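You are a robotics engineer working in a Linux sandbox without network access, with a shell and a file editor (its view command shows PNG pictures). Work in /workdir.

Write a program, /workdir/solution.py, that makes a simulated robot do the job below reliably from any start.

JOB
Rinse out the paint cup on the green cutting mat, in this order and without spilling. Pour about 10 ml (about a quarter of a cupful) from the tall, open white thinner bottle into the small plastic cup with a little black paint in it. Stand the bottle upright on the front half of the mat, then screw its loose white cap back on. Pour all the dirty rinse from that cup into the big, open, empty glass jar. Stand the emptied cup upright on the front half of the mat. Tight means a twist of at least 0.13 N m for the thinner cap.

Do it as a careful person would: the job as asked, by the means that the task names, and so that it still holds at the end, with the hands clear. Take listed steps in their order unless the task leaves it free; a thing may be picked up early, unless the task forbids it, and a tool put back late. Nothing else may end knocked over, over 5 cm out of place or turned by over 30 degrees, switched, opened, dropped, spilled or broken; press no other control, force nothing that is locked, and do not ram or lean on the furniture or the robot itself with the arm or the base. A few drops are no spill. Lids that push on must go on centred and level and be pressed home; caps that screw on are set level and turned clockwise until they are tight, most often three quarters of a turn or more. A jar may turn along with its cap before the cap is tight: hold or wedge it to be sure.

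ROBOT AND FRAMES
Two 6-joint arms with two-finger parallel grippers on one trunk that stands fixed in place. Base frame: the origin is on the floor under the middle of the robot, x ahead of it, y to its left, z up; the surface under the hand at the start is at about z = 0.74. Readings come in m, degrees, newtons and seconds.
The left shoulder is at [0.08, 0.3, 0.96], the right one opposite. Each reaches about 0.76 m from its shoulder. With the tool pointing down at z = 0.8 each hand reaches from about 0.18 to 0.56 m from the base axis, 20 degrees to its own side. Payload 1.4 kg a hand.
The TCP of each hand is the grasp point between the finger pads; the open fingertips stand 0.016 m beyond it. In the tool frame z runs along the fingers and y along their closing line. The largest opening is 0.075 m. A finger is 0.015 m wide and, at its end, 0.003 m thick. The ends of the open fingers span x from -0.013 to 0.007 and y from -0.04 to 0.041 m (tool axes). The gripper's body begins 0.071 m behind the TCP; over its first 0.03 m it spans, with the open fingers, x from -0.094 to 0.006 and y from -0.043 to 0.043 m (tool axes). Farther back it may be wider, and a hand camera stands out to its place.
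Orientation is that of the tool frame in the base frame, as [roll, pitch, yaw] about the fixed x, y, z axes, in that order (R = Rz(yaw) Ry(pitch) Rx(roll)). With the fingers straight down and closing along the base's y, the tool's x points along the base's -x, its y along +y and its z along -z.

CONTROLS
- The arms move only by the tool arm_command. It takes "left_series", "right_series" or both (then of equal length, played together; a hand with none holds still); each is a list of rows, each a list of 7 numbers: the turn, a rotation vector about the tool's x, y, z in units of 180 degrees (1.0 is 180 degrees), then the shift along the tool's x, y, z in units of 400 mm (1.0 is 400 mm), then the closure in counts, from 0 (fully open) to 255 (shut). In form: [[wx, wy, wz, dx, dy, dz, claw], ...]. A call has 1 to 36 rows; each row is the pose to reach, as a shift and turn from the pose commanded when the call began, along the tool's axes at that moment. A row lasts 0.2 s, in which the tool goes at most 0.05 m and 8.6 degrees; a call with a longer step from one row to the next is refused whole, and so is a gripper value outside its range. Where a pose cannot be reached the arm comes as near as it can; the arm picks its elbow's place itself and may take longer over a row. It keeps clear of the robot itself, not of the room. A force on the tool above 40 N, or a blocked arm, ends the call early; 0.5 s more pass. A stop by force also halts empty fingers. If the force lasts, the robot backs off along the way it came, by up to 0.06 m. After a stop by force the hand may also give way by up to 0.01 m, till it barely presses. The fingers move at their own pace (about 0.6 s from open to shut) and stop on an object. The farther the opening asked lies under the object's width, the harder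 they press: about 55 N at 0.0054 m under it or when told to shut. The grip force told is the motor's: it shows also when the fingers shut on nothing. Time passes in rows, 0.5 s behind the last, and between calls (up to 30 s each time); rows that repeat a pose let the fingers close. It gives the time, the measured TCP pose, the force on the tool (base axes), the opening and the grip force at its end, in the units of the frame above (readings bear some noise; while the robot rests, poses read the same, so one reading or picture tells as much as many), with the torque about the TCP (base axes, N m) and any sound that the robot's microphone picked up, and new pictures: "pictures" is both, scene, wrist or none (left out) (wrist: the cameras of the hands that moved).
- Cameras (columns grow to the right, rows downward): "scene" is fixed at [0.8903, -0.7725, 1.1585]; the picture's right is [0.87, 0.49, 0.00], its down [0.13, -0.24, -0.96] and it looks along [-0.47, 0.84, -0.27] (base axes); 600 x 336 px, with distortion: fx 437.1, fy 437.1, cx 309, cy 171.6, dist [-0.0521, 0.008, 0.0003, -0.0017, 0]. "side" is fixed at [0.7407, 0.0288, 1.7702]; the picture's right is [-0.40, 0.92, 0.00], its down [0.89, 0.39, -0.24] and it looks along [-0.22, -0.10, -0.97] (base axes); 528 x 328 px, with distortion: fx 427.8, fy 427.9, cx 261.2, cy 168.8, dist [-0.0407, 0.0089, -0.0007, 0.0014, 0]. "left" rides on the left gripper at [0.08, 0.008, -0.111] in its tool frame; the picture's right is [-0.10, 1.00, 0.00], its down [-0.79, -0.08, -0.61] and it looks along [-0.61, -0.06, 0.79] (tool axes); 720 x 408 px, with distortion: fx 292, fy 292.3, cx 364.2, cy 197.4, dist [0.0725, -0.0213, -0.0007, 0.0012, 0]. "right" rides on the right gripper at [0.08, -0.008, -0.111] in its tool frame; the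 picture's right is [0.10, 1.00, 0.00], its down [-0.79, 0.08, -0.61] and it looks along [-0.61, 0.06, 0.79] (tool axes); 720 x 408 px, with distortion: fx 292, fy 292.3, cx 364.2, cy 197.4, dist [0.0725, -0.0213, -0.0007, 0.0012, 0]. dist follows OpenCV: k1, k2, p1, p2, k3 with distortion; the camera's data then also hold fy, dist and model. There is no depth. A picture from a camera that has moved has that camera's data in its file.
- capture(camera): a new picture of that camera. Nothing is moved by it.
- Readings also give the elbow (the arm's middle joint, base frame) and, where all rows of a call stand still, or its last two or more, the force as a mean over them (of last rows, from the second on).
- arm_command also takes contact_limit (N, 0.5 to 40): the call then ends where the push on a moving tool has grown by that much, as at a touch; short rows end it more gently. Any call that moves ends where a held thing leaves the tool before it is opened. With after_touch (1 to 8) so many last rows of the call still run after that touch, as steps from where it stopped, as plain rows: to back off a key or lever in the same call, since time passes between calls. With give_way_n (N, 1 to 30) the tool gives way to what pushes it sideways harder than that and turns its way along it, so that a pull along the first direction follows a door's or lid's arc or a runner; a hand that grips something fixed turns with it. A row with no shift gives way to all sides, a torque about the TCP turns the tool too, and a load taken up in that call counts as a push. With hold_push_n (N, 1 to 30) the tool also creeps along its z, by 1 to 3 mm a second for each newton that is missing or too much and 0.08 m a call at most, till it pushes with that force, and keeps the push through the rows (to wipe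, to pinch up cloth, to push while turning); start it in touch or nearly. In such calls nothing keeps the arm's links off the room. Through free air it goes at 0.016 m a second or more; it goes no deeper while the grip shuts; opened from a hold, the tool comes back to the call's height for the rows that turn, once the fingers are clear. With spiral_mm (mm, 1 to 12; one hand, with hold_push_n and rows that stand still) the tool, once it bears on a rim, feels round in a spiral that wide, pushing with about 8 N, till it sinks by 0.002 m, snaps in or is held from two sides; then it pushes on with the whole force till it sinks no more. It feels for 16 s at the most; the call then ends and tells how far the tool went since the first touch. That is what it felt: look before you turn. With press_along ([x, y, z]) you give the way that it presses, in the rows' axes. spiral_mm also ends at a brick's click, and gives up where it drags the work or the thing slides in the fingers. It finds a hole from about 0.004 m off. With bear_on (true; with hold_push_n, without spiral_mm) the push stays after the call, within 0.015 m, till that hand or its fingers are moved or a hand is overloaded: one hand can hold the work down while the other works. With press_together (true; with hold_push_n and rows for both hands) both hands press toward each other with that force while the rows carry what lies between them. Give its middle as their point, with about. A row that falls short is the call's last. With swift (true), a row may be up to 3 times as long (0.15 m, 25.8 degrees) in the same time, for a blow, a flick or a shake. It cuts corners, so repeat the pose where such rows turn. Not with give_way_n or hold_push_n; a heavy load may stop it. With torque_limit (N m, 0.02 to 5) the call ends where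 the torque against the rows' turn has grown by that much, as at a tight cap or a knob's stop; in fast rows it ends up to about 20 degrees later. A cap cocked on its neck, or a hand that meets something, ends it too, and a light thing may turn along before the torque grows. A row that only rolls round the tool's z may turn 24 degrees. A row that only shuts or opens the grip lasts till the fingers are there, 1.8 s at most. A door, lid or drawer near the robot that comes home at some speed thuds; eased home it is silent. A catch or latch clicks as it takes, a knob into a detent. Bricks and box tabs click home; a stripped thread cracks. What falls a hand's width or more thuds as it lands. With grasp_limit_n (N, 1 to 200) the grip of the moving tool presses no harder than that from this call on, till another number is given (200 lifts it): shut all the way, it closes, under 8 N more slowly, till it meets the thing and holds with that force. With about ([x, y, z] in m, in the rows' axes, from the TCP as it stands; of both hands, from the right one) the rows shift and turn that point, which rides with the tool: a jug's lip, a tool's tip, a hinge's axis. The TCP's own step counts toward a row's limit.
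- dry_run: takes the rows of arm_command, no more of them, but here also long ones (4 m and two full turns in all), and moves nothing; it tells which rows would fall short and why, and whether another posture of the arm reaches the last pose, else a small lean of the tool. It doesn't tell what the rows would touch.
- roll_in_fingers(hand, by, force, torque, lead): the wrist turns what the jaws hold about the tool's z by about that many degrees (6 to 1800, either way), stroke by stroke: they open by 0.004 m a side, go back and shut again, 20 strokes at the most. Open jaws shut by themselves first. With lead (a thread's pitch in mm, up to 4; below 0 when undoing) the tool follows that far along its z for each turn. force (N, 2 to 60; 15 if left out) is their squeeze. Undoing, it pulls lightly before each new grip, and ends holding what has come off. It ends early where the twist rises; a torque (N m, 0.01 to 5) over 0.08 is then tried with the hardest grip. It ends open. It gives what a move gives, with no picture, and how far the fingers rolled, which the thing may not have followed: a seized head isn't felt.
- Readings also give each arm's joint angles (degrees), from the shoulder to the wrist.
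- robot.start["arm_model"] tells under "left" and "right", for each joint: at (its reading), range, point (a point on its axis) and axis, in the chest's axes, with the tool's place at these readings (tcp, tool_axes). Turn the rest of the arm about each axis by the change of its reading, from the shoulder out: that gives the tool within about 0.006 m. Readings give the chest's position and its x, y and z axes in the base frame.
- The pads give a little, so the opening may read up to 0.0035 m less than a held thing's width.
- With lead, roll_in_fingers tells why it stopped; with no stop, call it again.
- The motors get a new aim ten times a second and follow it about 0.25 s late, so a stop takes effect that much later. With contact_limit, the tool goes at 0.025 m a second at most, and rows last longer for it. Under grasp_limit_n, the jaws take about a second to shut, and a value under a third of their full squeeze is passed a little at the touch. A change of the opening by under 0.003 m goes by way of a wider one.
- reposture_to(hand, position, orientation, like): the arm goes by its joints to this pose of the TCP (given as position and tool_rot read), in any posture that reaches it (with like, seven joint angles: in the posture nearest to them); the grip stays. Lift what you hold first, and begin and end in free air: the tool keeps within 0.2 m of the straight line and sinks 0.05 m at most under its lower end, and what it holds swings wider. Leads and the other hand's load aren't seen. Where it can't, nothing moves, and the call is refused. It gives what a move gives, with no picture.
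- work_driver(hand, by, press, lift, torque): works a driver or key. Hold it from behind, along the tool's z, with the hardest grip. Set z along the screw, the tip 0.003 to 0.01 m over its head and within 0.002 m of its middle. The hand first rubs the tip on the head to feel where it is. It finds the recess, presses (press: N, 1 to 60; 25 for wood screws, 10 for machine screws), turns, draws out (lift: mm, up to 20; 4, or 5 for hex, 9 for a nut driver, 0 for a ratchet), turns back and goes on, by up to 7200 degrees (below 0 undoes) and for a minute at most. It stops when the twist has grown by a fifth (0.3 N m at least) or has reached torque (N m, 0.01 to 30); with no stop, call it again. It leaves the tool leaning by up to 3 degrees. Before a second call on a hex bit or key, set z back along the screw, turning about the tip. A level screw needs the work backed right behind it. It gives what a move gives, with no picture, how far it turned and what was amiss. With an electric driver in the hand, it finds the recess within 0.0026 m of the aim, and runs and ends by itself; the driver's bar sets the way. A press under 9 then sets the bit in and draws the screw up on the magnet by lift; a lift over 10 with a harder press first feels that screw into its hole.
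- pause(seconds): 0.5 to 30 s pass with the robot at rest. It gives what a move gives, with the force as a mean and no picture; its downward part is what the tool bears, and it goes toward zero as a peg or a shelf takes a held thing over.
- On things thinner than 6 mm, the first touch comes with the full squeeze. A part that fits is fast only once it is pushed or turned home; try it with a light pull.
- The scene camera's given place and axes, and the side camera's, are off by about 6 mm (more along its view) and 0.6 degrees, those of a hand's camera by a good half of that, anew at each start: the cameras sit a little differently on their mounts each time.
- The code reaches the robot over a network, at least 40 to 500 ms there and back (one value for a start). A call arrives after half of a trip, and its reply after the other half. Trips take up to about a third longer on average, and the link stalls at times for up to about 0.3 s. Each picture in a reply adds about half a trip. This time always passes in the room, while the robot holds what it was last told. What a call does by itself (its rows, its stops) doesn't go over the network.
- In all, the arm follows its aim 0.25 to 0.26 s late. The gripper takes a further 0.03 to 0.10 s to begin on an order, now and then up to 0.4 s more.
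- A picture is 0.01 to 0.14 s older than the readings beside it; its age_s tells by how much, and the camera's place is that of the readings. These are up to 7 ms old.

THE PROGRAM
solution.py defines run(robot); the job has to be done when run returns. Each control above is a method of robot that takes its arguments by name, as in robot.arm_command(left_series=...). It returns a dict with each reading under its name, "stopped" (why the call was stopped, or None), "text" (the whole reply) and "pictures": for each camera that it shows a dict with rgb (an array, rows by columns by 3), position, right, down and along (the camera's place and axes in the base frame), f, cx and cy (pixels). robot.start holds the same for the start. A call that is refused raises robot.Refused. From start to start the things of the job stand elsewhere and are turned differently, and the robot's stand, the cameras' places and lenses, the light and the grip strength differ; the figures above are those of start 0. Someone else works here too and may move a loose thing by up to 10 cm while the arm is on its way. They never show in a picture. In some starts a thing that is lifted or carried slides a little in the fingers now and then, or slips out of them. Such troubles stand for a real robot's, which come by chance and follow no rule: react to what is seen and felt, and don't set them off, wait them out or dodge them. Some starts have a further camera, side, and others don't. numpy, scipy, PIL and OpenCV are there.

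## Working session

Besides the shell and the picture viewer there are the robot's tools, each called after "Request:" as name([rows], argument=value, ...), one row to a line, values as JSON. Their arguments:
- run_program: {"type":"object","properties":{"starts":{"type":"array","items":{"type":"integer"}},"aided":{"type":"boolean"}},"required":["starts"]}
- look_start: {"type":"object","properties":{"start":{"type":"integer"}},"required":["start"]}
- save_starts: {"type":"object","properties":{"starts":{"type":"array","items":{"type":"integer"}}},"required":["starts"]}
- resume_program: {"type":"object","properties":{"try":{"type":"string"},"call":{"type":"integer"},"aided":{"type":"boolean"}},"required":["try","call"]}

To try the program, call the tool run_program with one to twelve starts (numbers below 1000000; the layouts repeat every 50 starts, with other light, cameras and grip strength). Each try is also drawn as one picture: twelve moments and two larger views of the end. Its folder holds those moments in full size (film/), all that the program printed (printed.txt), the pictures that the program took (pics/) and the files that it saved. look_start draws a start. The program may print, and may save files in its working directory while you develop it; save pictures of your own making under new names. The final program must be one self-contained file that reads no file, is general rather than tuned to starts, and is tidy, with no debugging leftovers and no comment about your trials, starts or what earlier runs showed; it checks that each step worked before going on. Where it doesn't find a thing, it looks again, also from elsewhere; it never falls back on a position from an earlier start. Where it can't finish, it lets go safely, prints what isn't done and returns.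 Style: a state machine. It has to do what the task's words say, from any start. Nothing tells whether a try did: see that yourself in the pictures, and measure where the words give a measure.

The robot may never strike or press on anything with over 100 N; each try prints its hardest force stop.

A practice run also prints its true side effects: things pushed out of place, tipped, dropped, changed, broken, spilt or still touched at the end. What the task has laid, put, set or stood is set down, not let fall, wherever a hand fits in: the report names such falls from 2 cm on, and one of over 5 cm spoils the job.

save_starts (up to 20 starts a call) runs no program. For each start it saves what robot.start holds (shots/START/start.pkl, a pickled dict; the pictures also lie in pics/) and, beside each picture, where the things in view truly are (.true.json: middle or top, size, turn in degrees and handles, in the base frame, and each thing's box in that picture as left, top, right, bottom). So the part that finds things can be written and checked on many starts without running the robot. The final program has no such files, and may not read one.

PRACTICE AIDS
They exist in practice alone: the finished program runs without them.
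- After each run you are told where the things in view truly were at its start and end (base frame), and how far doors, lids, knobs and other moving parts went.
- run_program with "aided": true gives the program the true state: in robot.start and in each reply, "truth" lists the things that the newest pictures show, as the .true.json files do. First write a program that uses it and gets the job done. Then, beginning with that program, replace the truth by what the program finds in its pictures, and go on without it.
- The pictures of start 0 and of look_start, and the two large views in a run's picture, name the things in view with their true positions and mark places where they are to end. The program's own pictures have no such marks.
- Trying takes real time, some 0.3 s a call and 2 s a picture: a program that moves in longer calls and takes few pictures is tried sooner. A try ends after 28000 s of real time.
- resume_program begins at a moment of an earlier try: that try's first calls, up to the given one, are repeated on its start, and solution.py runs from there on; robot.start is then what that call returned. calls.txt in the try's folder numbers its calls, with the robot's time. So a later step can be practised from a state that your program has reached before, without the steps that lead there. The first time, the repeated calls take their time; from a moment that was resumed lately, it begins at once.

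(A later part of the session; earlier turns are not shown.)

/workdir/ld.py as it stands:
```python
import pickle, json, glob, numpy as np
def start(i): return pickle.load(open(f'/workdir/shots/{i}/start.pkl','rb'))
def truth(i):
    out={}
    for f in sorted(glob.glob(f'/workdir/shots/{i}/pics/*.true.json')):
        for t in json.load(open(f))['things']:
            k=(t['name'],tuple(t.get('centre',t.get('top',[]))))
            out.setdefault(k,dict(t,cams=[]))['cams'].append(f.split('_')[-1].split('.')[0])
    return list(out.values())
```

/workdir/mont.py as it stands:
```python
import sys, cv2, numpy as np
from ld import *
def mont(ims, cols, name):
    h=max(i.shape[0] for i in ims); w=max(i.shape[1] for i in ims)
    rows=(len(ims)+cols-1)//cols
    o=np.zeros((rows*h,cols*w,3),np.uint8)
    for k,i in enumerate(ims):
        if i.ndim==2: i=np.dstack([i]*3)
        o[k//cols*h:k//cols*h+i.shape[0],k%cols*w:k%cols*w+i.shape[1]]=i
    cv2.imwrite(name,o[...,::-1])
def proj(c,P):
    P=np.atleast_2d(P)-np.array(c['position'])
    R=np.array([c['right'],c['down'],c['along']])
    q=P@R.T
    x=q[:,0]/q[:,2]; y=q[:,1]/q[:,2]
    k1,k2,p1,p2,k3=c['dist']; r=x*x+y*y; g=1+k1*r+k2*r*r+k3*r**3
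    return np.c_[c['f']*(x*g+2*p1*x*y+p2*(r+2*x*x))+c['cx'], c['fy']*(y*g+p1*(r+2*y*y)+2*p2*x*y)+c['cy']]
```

View /workdir/v/a.png

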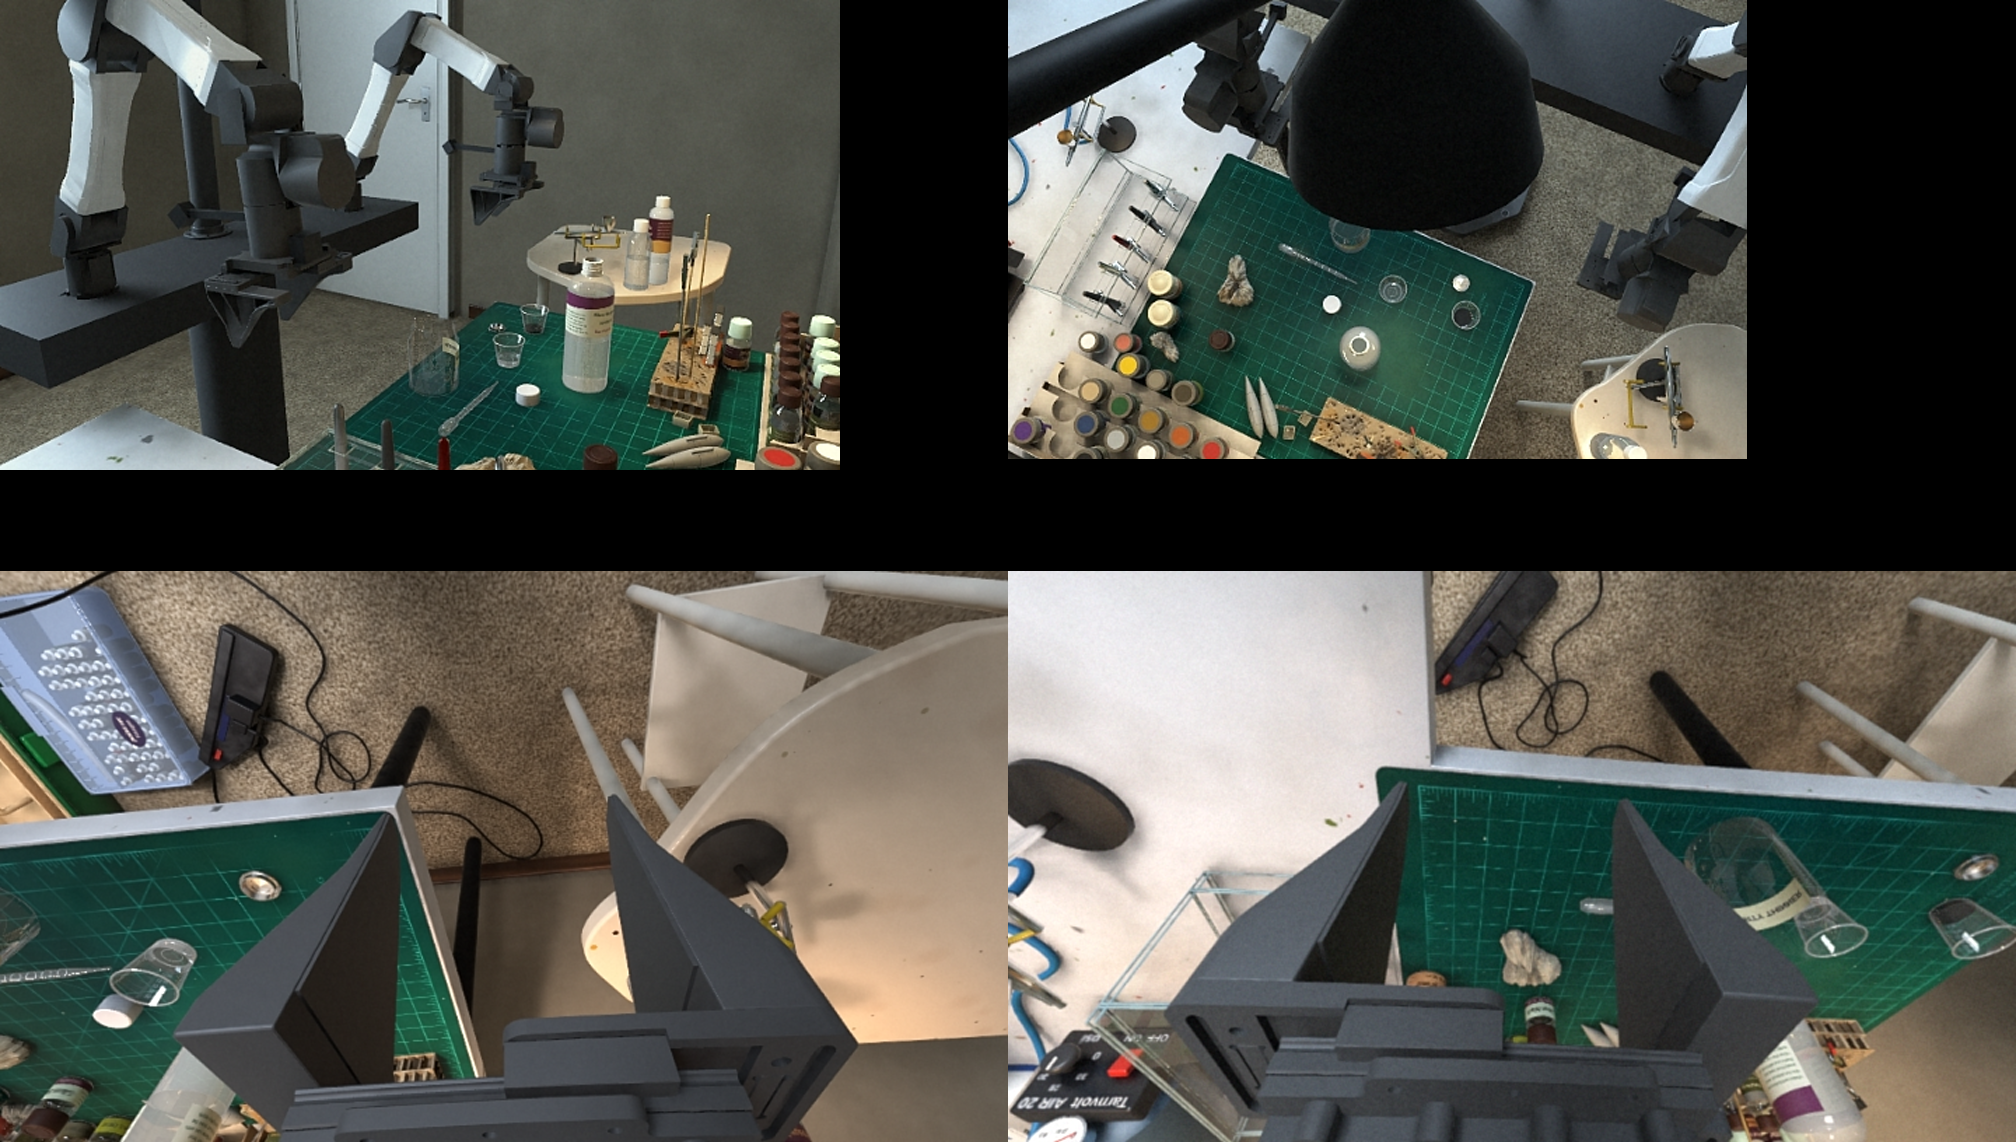

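View /workdir/v/b.png

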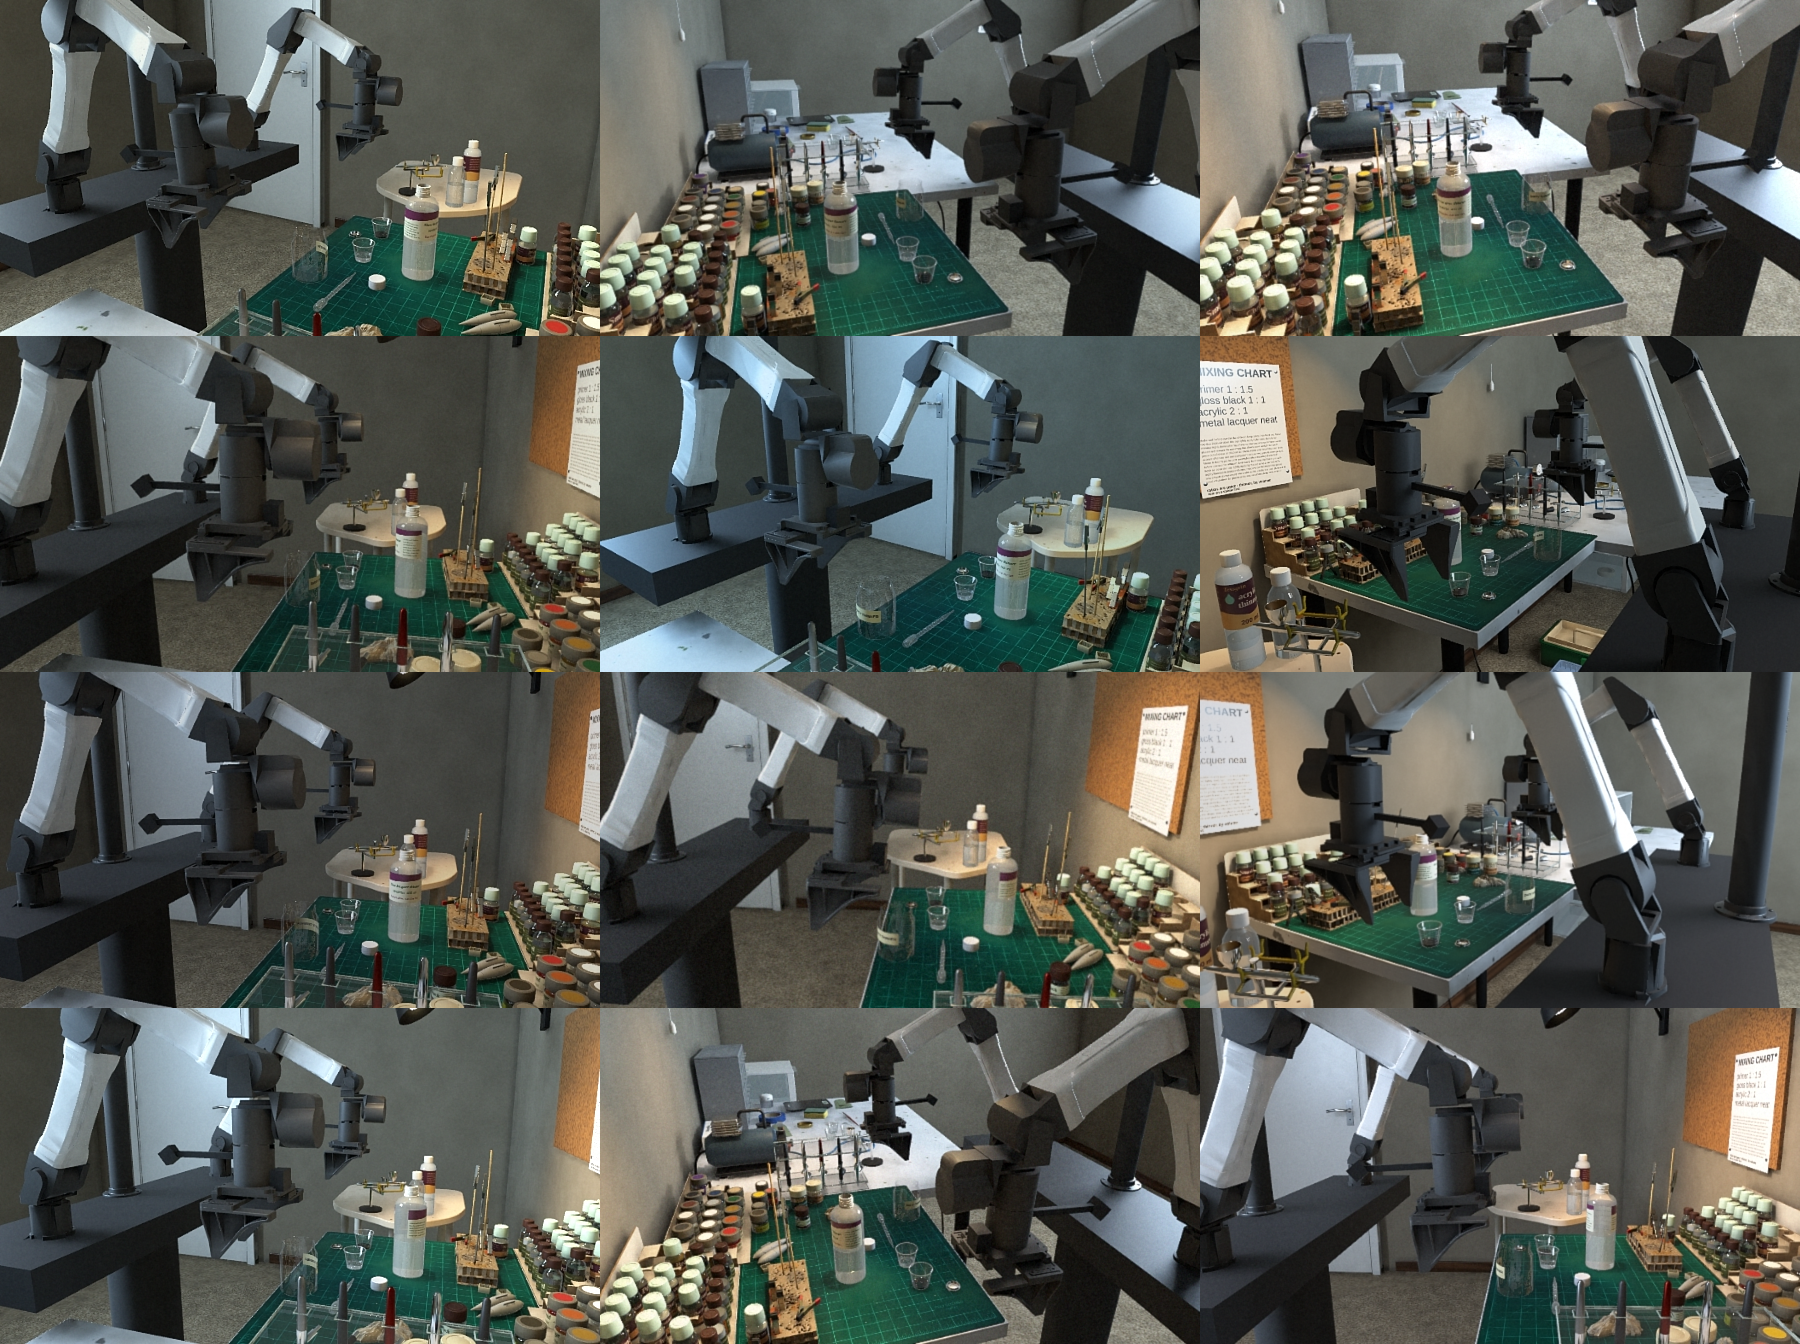

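View /workdir/v/c.png

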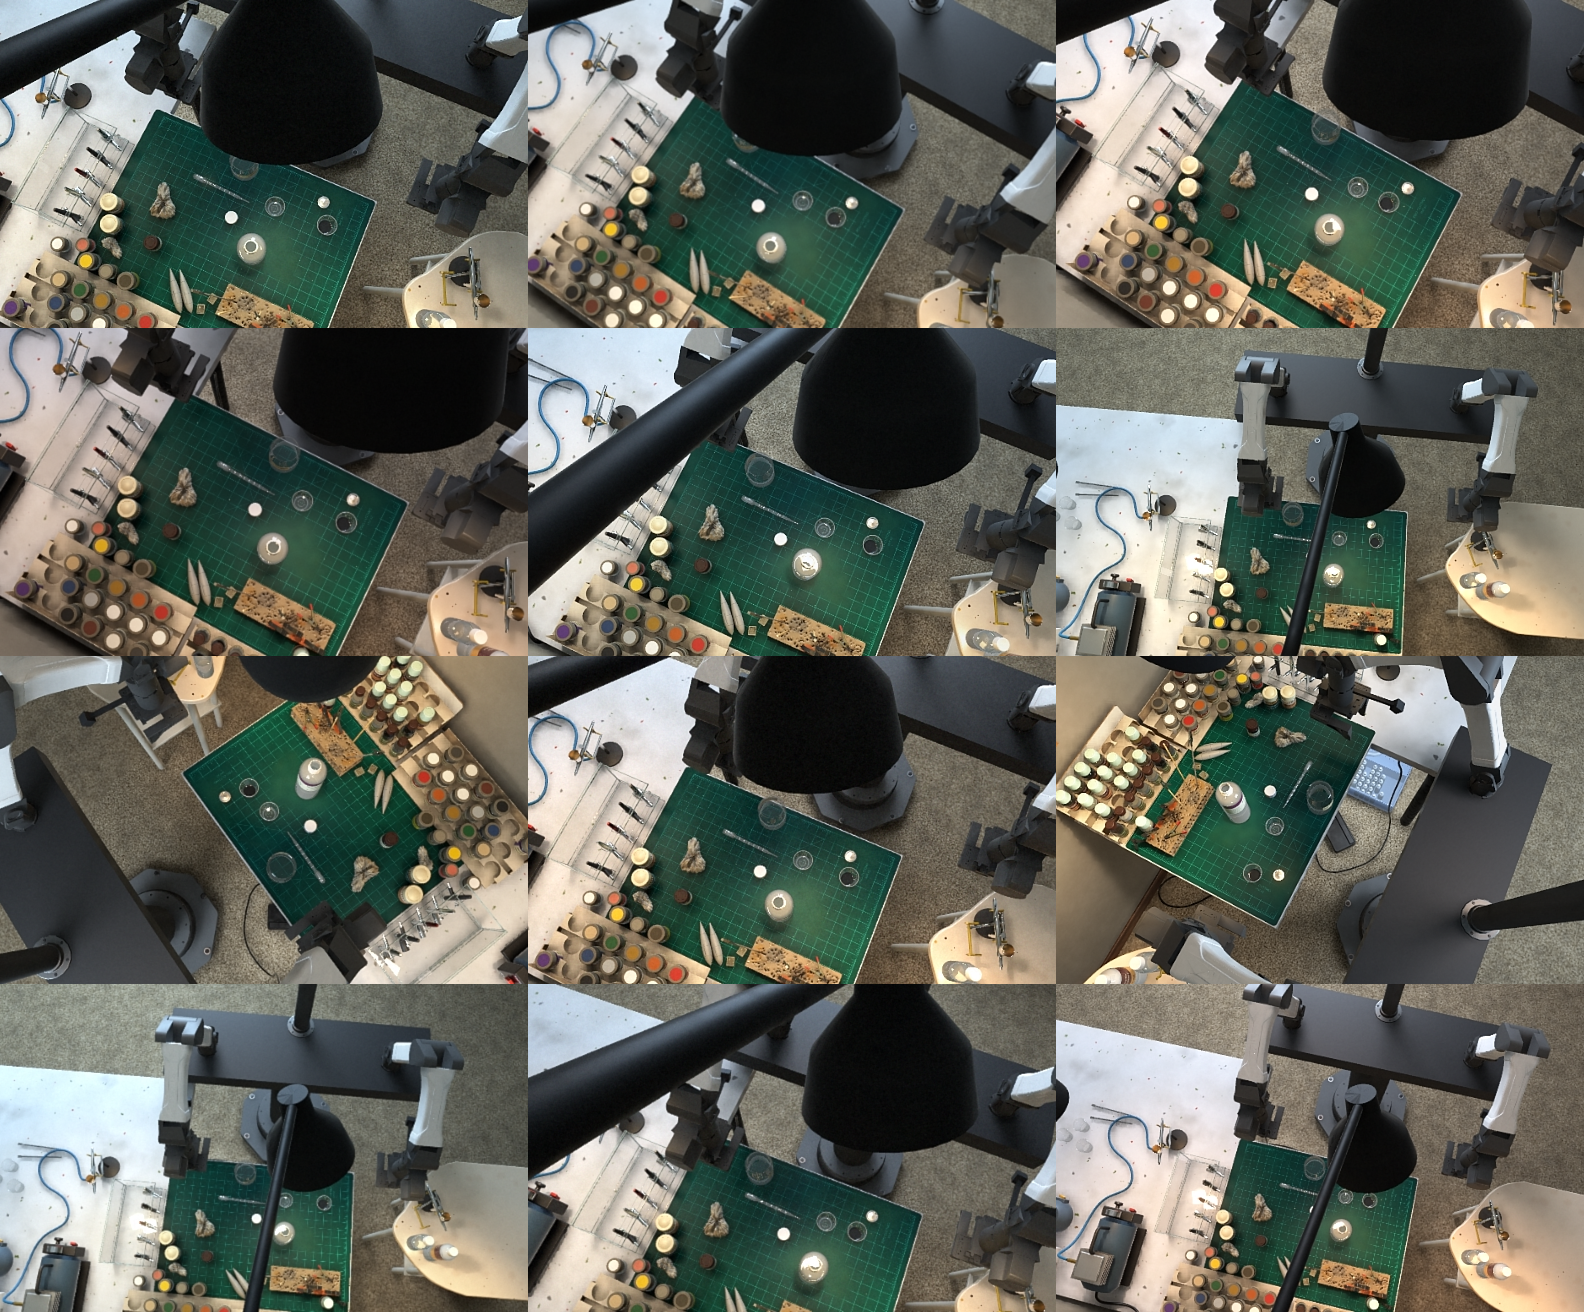

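```bash
cd /workdir; mkdir -p dev; cat > dev/kin.py <<'E'
import numpy as np, cv2, pickle, time
from scipy.spatial.transform import Rotation as Rot

def rotm(v):
    return cv2.Rodrigues(np.asarray(v, float).reshape(3, 1))[0]
def rotv(R):
    return Rot.from_matrix(R).as_rotvec()
def pose(R, p):
    T = np.eye(4); T[:3, :3] = R; T[:3, 3] = p
    return T
def inv(T):
    return pose(T[:3, :3].T, -T[:3, :3].T @ T[:3, 3])
def Rz(d): return rotm([0, 0, np.radians(d)])
def Ry(d): return rotm([0, np.radians(d), 0])
def Rx(d): return rotm([np.radians(d), 0, 0])
def tool_rot(heading, pitch, roll=0.0):
    """Fingers point along the heading, pitch degrees below level, camera underneath."""
    return Rz(heading) @ Ry(90 + pitch) @ Rz(roll)
USED = [0, 1, 3, 4, 5, 6]
class Kin:
    def __init__(self, start, side):
        m = start['arm_model'][side]
        C = pose(np.array(start['chest axes']).T, start['chest position'])
        self.at = np.radians(m['at'])[USED]
        self.range = np.radians(m['range'])[USED]
        ax = np.array(m['axis'])[USED]
        self.axis = (ax / np.linalg.norm(ax, axis=1)[:, None]) @ C[:3, :3].T
        self.point = np.array(m['point'])[USED] @ C[:3, :3].T + C[:3, 3]
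        self.T0 = C @ pose(Rot.from_matrix(np.array(m['tool_axes']).T).as_matrix(), m['tcp'])
    def fk(self, q, full=False):
        R, p = np.eye(3), np.zeros(3)
        A, P = [], []
        for a, c, d in zip(self.axis, self.point, q - self.at):
            A.append(R @ a); P.append(R @ c + p)
            R = R @ rotm(a * d)
            p = P[-1] - R @ c
        T = pose(R, p) @ self.T0
        return (T, np.array(A), np.array(P)) if full else T
    def jac(self, q):
        T, A, P = self.fk(q, True)
        return T, np.vstack([np.cross(A, T[:3, 3] - P).T, A.T])
    def ik(self, G, q=None, n=40):
        q = (self.at if q is None else q).copy()
        W = np.array([1, 1, 1, .2, .2, .2])
        for _ in range(n):
            T, J = self.jac(q)
            e = np.r_[G[:3, 3] - T[:3, 3], cv2.Rodrigues(G[:3, :3] @ T[:3, :3].T)[0].ravel()] * W
            if np.linalg.norm(e) < 2e-5: break
            J = J * W[:, None]
            d = np.linalg.solve(J.T @ J + (1e-6 + 0.05*e @ e) * np.eye(6), J.T @ e)
            q = np.clip(q + d * min(1, 0.5 / np.abs(d).max()), self.range[:, 0], self.range[:, 1])
        return q, np.linalg.norm(e)
    def margin(self, q):
        return np.degrees(np.minimum(q - self.range[:, 0], self.range[:, 1] - q))
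def read_pose(r, side):
    return pose(Rot.from_euler('xyz', r[side + '_tool_rot'], degrees=True).as_matrix(), r[side + '_position'])
def read_q(r, side):
    return np.radians(r[side + '_joint angles'])[USED]
E
cat > dev/exp.py <<'E'
class X:
    def __init__(s, robot):
        s.robot = robot; s.last = robot.start; s.log = []; s.pics=[]
        s.kin = {h: Kin(robot.start, h) for h in ('left', 'right')}
        s.cmd = {h: read_pose(robot.start, h) for h in s.kin}
        s.q = {h: read_q(robot.start, h) for h in s.kin}
        s.claw = {h: 0 for h in s.kin}
    def rec(s, r, tag=''):
        s.last = r
        s.log.append(dict({k: v for k, v in r.items() if k != 'pictures'}, tag=tag, cmd={h: s.cmd[h].copy() for h in s.cmd}))
        if r.get('stopped'): print('STOPPED', tag, r['text'])
        return r
    def play(s, h, Ts, tag='', **kw):
        for i in range(0, len(Ts), 36):
            ch = Ts[i:i + 36]; rows = []
            for T in ch:
                D = inv(s.cmd[h]) @ T
                rows.append([float(x) for x in np.r_[rotv(D[:3, :3]) / np.pi, D[:3, 3] / 0.4, s.claw[h]]])
            r = s.robot.arm_command(**{h + '_series': rows}, **kw)
            s.cmd[h] = ch[-1]; s.rec(r, tag)
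            if r['stopped']: break
        s.q[h] = s.kin[h].ik(s.cmd[h], read_q(r,h))[0]
        return r
    def jmove(s, h, G, tag='', v=0.03, w=6):
        k = s.kin[h]; q, e = k.ik(G, s.q[h])
        if e > 1e-3: print('unreachable', tag, e, np.degrees(q)); return None
        n = 2
        while True:
            Ts = [k.fk(s.q[h] + (q - s.q[h]) * t) for t in np.linspace(0, 1, n + 1)]
            D = [inv(a) @ b for a, b in zip(Ts, Ts[1:])]
            if max(np.linalg.norm(d[:3, 3]) for d in D) < v and max(np.linalg.norm(rotv(d[:3, :3])) for d in D) < np.radians(w): break
            n += 1
        return s.play(h, Ts[1:], tag)
    def lmove(s, h, G, tag='', v=0.02, w=5, hold=0, about=None, **kw):
        A = s.cmd[h]; c = np.zeros(3) if about is None else np.asarray(about)
        rv = rotv(G[:3, :3] @ A[:3, :3].T); a = A[:3, 3]+A[:3,:3]@c; b = G[:3, 3]+G[:3,:3]@c
        n = int(max(np.linalg.norm(b-a) / v, np.degrees(np.linalg.norm(rv)) / w)) + 1
        Ts=[]
        for t in np.linspace(0, 1, n + 1)[1:]:
            R=rotm(rv * t) @ A[:3, :3]; Ts.append(pose(R, a + (b-a) * t - R@c))
        return s.play(h, Ts + [G] * hold, tag, **kw)
    def grip(s, h, c, **kw):
        s.claw[h] = c
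        return s.play(h, [s.cmd[h]] * 3, 'grip', **kw)
    def shot(s, cam, tag=''):
        r = s.robot.capture(camera=cam); s.rec(r, tag)
        s.pics.append(dict(r['pictures'][cam], cam=cam, tag=tag, r=s.log[-1]))
        return r
    def save(s):
        pickle.dump(dict(log=s.log, pics=s.pics, start=s.robot.start), open('data.pkl', 'wb'))
E
cat > dev/e1.py <<'E'
def run(robot):
    x = X(robot)
    print(robot.start['truth'])
    try:
        for h, sg in (('left', 1), ('right', -1)):
            home = x.cmd[h].copy()
            for i,(p, hd, pt, rl) in enumerate([((0.40, 0.15*sg, 0.93), -20*sg, 75, 0), ((0.36, 0.05*sg, 0.93), 0, 70, 0),
                                  ((0.40, 0.2*sg, 0.88), -40*sg, 65, 0), ((0.43, 0.1*sg, 0.98), -25*sg, 75, 0),
                                  ((0.44, 0.2*sg, 0.93), -80*sg, 90, 0), ((0.36, 0.1*sg, 0.93), -20*sg, 90, 0),
                                  ((0.34, 0.1*sg, 0.86), -20*sg, 55, 0)]):
                r = x.jmove(h, pose(tool_rot(hd, pt, rl), p), f'{h}{i}')
                if r is None: continue
                r = x.shot(h, f'{h}{i}')
                if i == 0: print(r['text'], r['truth'])
            x.jmove(h, home)
    finally:
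        x.save()
E
cat dev/kin.py dev/exp.py dev/e1.py > solution.py
```

```text
(no output)
```

Request:
run_program(starts=[8], aided=true)

```text
start 8: the program ran to its end; ended at 35 s after 30 calls; force stops 0; side effects: none; picture: runs/004_start8/film.png
truly, at the start (base frame, m): thinner bottle middle [0.586, -0.002, 0.831], turned -54.0 degrees; paint cup middle [0.468, 0.126, 0.761], turned 71.0 degrees; green cutting mat top [0.49, -0.1, 0.742], turned -90.0 degrees; waste jar middle [0.407, -0.123, 0.788], turned -91.0 degrees; spare airbrush middle [0.498, -0.418, 0.82], turned 162.0 degrees; spare airbrush middle [0.466, 0.452, 0.829], turned -68.0 degrees; spare airbrush holder middle [0.467, 0.438, 0.793], turned -90.0 degrees; spare airbrush middle [0.545, -0.418, 0.82], turned 162.0 degrees; bottle cap middle [0.572, 0.414, 0.868], turned -90.0 degrees; pipette middle [0.485, -0.143, 0.746], turned 88.0 degrees; cotton wad middle [0.575, -0.256, 0.75]; water bottle middle [0.572, 0.414, 0.807], turned -90.0 degrees; spare airbrush middle [0.596, -0.418, 0.82], turned 162.0 degrees; airbrush cup lid middle [0.414, 0.098, 0.745], turned -90.0 degrees; paint cap middle [0.627, -0.361, 0.788], turned -142.0 degrees; bottle cap middle [0.6, 0.465, 0.908], turned -82.0 degrees
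truly, at the end (base frame, m): thinner bottle middle [0.586, -0.002, 0.831], turned -54.0 degrees; paint cup middle [0.468, 0.126, 0.761], turned 71.0 degrees; green cutting mat top [0.49, -0.1, 0.742], turned -90.0 degrees; waste jar middle [0.407, -0.123, 0.788], turned -91.0 degrees; spare airbrush middle [0.498, -0.418, 0.82], turned 162.0 degrees; spare airbrush middle [0.466, 0.452, 0.829], turned -68.0 degrees; spare airbrush middle [0.545, -0.418, 0.82], turned 162.0 degrees; spare airbrush holder middle [0.467, 0.438, 0.793], turned -90.0 degrees; bottle cap middle [0.572, 0.414, 0.868], turned -90.0 degrees; pipette middle [0.485, -0.143, 0.746], turned 88.0 degrees; water bottle middle [0.572, 0.414, 0.807], turned -90.0 degrees; cotton wad middle [0.575, -0.256, 0.75]; spare airbrush middle [0.596, -0.418, 0.82], turned 162.0 degrees; airbrush cup lid middle [0.414, 0.098, 0.745], turned -90.0 degrees; paint cap middle [0.627, -0.361, 0.788], turned -142.0 degrees; bottle cap middle [0.6, 0.465, 0.908], turned -82.0 degrees
truly, parts that move: pipette bulb slides from 0 (shut) to 5 (open) mm: -0 at the start, -0 to -0 on the way, -0 at the end; beige stick's clip lever turns from 0 (shut) to 20 (open) degrees: -0 at the start, -0 to -0 on the way, -0 at the end
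90.0, 'tilt': 0, 'foot_top_z': [0.74, 0.865]}, {'name': 'thinner cap', 'centre': [0.54, -0.09, 0.75], 'size': [0.03, 0.03, 0.016], 'yaw': -90.0, 'tilt': 0, 'foot_top_z': [0.742, 0.758]}]
taken [{'name': 'thinner bottle', 'centre': [0.586, -0.002, 0.831], 'size': [0.061, 0.06, 0.178], 'yaw': -54.0, 'tilt': 0, 'foot_top_z': [0.742, 0.92]}, {'name': 'paint cup', 'centre': [0.468, 0.126, 0.761], 'size': [0.044, 0.043, 0.038], 'yaw': 71.0, 'tilt': 0, 'foot_top_z': [0.742, 0.78]}, {'name': 'green cutting mat', 'top': [0.49, -0.1, 0.742], 'size': [0.5, 0.22], 'yaw': -90.0}, {'name': 'waste jar', 'centre': [0.407, -0.123, 0.788], 'size': [0.068, 0.068, 0.092], 'yaw': -91.0, 'tilt': 0, 'foot_top_z': [0.742, 0.834]}, {'name': 'spare airbrush', 'centre': [0.466, 0.452, 0.829], 'size': [0.028, 0.152, 0.07], 'yaw': -68.0, 'tilt': 4, 'foot_top_z': [0.792, 0.867]}, {'name': 'pipette bulb', 'centre': [0.483, -0.202, 0.754], 'moves': 'slides', 'axis': [0.0, -0.03, -1.0], 'now': -0.0, 'shut_open': [0.0, 0.005]}, {'name': 'pipette', 'centre': [0.485, -0.143, 0.746], 'size': [0.152, 0.013, 0.01], 'yaw': 88.0, 'tilt': 2, 'foot_top_z': [0.738, 0.753]}, {'name': 'spare airbrush holder', 'centre': [0.467, 0.438, 0.793], 'size': [0.122, 0.14, 0.101], 'yaw': -90.0, 'tilt': 0, 'foot_top_z': [0.742, 0.843]}, {'name': 'bottle cap', 'centre': [0.572, 0.414, 0.868], 'size': [0.027, 0.027, 0.021], 'yaw': -90.0, 'tilt': 0, 'foot_top_z': [0.857, 0.878]}, {'name': 'water bottle', 'centre': [0.572, 0.414, 0.807], 'size': [0.046, 0.046, 0.131], 'yaw': -90.0, 'tilt': 0, 'foot_top_z': [0.742, 0.873]}, {'name': 'thinner cap', 'centre': [0.54, -0.09, 0.75], 'size': [0.03, 0.03, 0.016], 'yaw': -90.0, 'tilt': 0, 'foot_top_z': [0.742, 0.758]}, {'name': 'thinner cup', 'centre': [0.476, -0.005, 0.761], 'size': [0.044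, 0.043, 0.038], 'yaw': -130.0, 'tilt': 0, 'foot_top_z': [0.742, 0.78]}, {'name': 'airbrush cup lid', 'centre': [0.414, 0.098, 0.745], 'size': [0.028, 0.028, 0.006], 'yaw': -90.0, 'tilt': 180, 'foot_top_z': [0.742, 0.748]}, {'name': 'bottle cap', 'centre': [0.6, 0.465, 0.908], 'size': [0.026, 0.026, 0.018], 'yaw': -82.0, 'tilt': 0, 'foot_top_z': [0.899, 0.917]}, {'name': 'cotton wad', 'centre': [0.575, -0.256, 0.75], 'corners': [[0.611, -0.271, 0.748], [0.598, -0.225, 0.747], [0.537, -0.261, 0.75], [0.529, -0.28, 0.747]], 'top_z': 0.765}, {'name': 'acrylic thinner bottle', 'centre': [0.6, 0.465, 0.827], 'size': [0.047, 0.047, 0.171], 'yaw': -82.0, 'tilt': 0, 'foot_top_z': [0.742, 0.913]}]
```

```bash
cd /workdir; ls -R runs/004_start8 | head -70 | tr '\n' ' '; cat runs/004_start8/calls.txt | head -5; grep -a unreach runs/004_start8/printed.txt; python3 -c "
from mont import *
d=pickle.load(open('runs/004_start8/data.pkl','rb'))
print([p['tag'] for p in d['pics']])
mont([p['rgb'][::-1,::-1] for p in d['pics'][:7]]+[d['pics'][9]['rgb'][::-1,::-1]],2,'v/a.png')
"
```

```text
runs/004_start8: calls.txt data.pkl film film.png pics printed.txt solution.py  runs/004_start8/film: 00_0s.png 01_6s.png 02_6s.png 03_13s.png 04_13s.png 05_19s.png 06_19s.png 07_25s.png 08_25s.png 09_31s.png 10_31s.png 11_35s.png  runs/004_start8/pics: 000_left.json 000_left.png 000_right.json 000_right.png 000_scene.json 000_scene.png 000_side.json 000_side.png 002_left.json 002_left.png 004_left.json 004_left.png 007_left.json 007_left.png 009_left.json 009_left.png 011_left.json 011_left.png 014_left.json 014_left.png 016_left.json 016_left.png 020_right.json 020_right.png 022_right.json 022_right.png 024_right.json 024_right.png 027_right.json 027_right.png 029_right.json 029_right.png 032_right.json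 032_right.png 034_right.json 034_right.png 1 1.8 s arm_command
2 1.9 s capture
3 3.3 s arm_command
4 3.4 s capture
5 5.7 s arm_command
['left0', 'left1', 'left2', 'left3', 'left4', 'left5', 'left6', 'right0', 'right1', 'right2', 'right3', 'right4', 'right5', 'right6']
```

View /workdir/v/a.png

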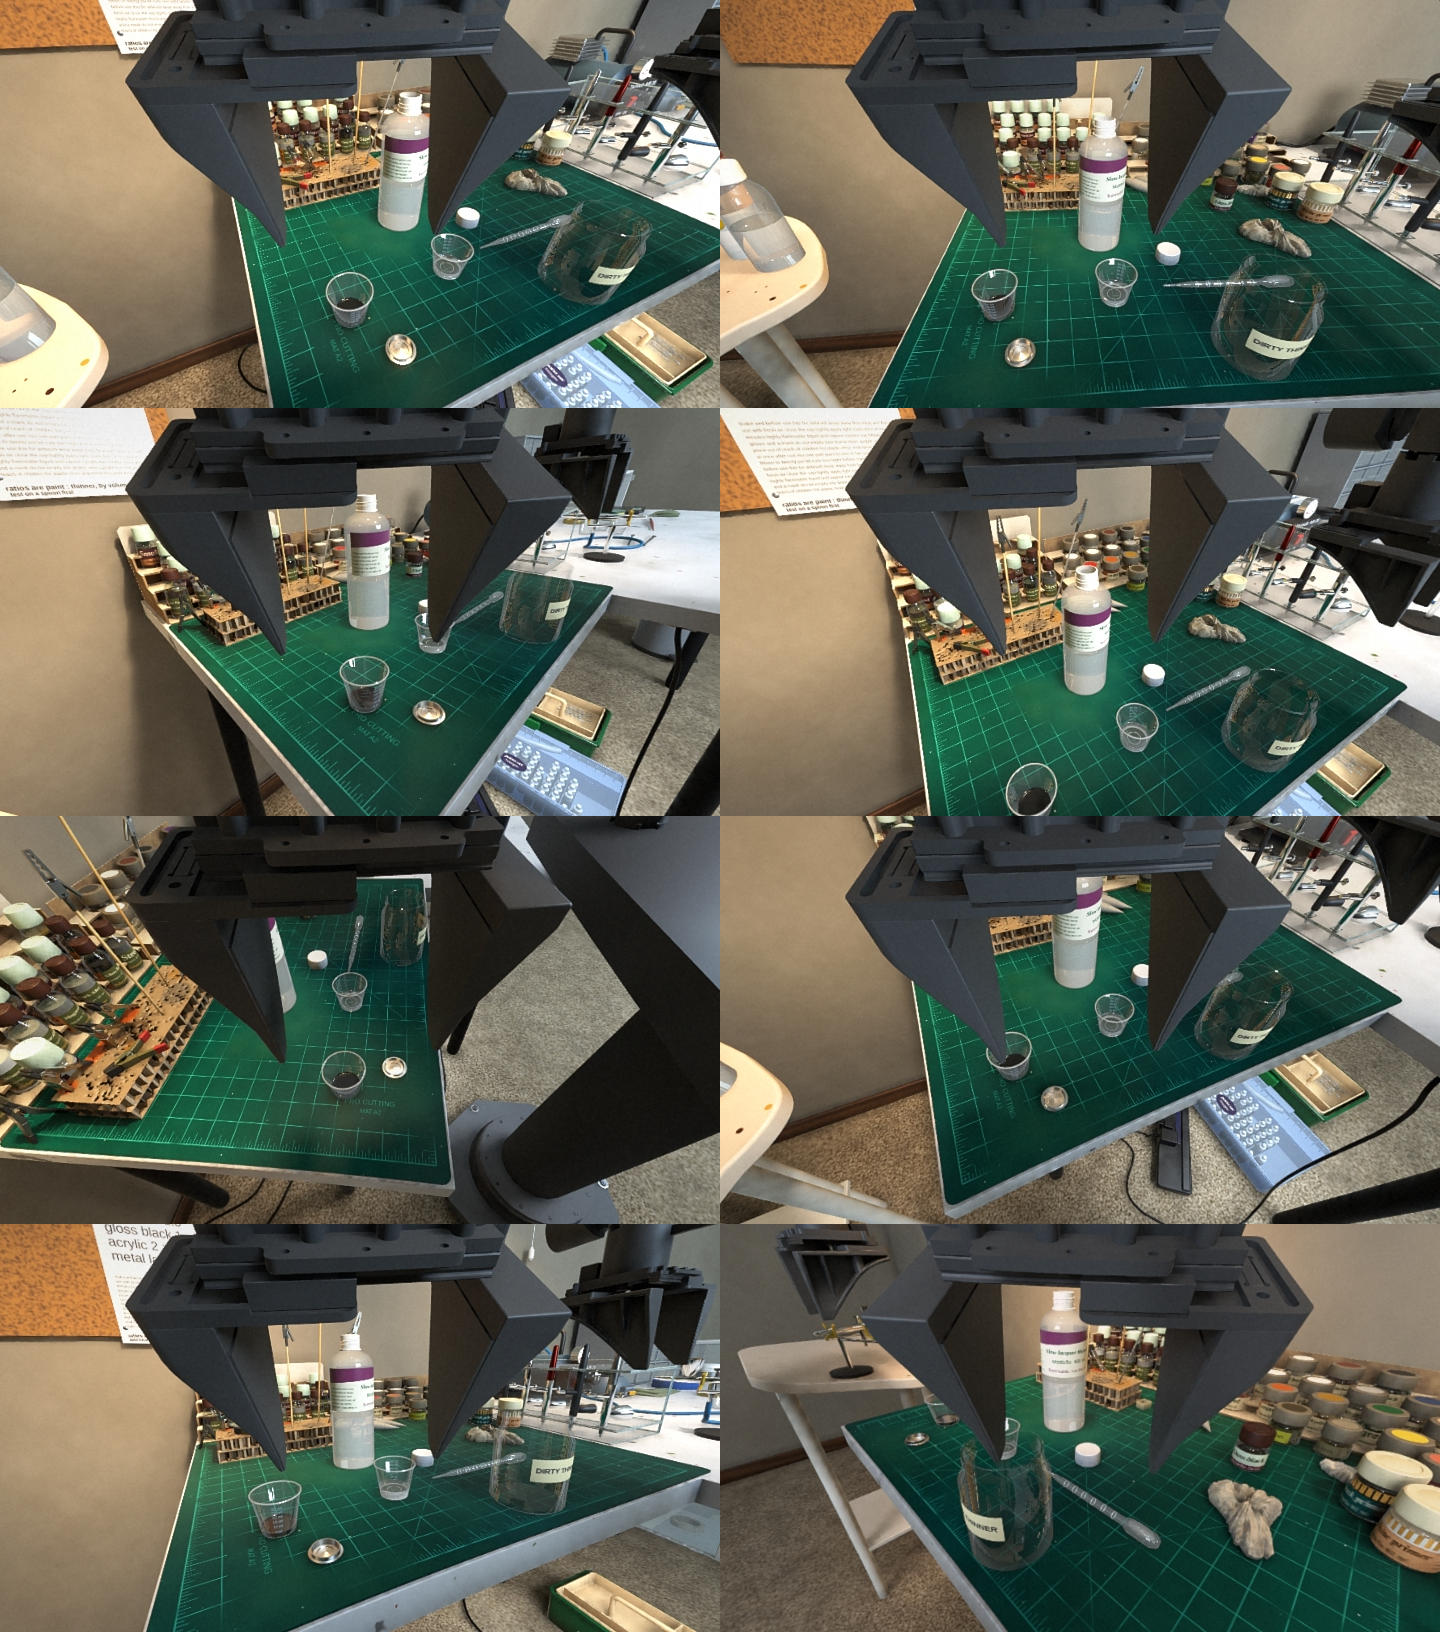

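```bash
cd /workdir; cat > dev/g1.py <<'E'
import sys; sys.path[:0]=['/workdir','/workdir/dev']
from mont import *
from kin import *
from scipy.optimize import least_squares
def rays(c,uv):
    K=np.array([[c['f'],0,c['cx']],[0,c['fy'],c['cy']],[0,0,1]])
    n=cv2.undistortPointsIter(np.asarray(uv,float).reshape(-1,1,2),K,np.array(c['dist']),None,None,(3,20,1e-6)).reshape(-1,2)
    return np.c_[n,np.ones(len(n))]
def green(rgb):
    f=cv2.GaussianBlur(rgb,(0,0),1.5).astype(float)
    return (f[...,1]>1.5*f[...,0]+5)&(f[...,1]>f[...,2]*0.9)
def fixrot(c):
    g=c['rgb'][...,1]
    L=cv2.createLineSegmentDetector().detect(cv2.convertScaleAbs(g,alpha=2))[0].reshape(-1,2,2)
    m=green(c['rgb']); mid=L.mean(1).astype(int)
    ln=np.linalg.norm(L[:,0]-L[:,1],axis=1)
    k=m[mid[:,1].clip(0,g.shape[0]-1),mid[:,0].clip(0,g.shape[1]-1)]&(ln>10); L=L[k]; ln=ln[k]
    n=np.cross(rays(c,L[:,0]),rays(c,L[:,1])); n/=np.linalg.norm(n,axis=1)[:,None]
    R=np.array([c['right'],c['down'],c['along']]).T
    w=np.zeros(3)
    for s in (0.06,0.03,0.012):
        w=least_squares(lambda w:np.abs(n@(rotm(w)@R).T)[:,:2].min(1),w,loss='cauchy',f_scale=s).x
    R2=rotm(w)@R
    return dict(c,right=R2[:,0],down=R2[:,1],along=R2[:,2]),w
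def rect(c,x0=0.35,x1=0.85,y0=-0.42,y1=0.25,res=0.001):
    X,Y=np.meshgrid(np.arange(x1,x0,-res),np.arange(y1,y0,-res),indexing='ij')
    P=np.c_[X.ravel(),Y.ravel(),np.full(X.size,0.742)]
    uv=proj(c,P); q=(P-c['position']); bad=(q@c['along'])<0.55*np.linalg.norm(q,axis=1); uv[bad]=-9
    uv=uv.reshape(*X.shape,2).astype(np.float32)
    return cv2.remap(c['rgb'],uv,None,cv2.INTER_CUBIC)
if __name__=='__main__':
    d=pickle.load(open('runs/004_start8/data.pkl','rb'))
    ims=[]
    for p in d['pics']:
        c,w=fixrot(p); h=p['cam']; D=p['r']['cmd'][h]; M=read_pose(p['r'],h)
        print(p['tag'],np.degrees(w).round(2),'track',((M[:3,3]-D[:3,3])*1000).round(1),np.degrees(rotv(M[:3,:3]@D[:3,:3].T)).round(1),p['r'][h+'_force'],p['r'][h+'_ft_torque']); ims.append(cv2.convertScaleAbs(rect(c),alpha=1.5))
    mont([ims[i] for i in (1,4,10,11)],2,'v/a.png')
E
python3 dev/g1.py
```

```text
Traceback (most recent call last):
  File "/workdir/dev/g1.py", line 35, in <module>
    c,w=fixrot(p); h=p['cam']; D=p['r']['cmd'][h]; M=read_pose(p['r'],h)
                                                     ~~~~~~~~~^^^^^^^^^^
  File "/workdir/dev/kin.py", line 56, in read_pose
    return pose(Rot.from_euler('xyz', r[side + '_tool_rot'], degrees=True).as_matrix(), r[side + '_position'])
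                                      ~^^^^^^^^^^^^^^^^^^^^
KeyError: 'left_tool_rot'
```

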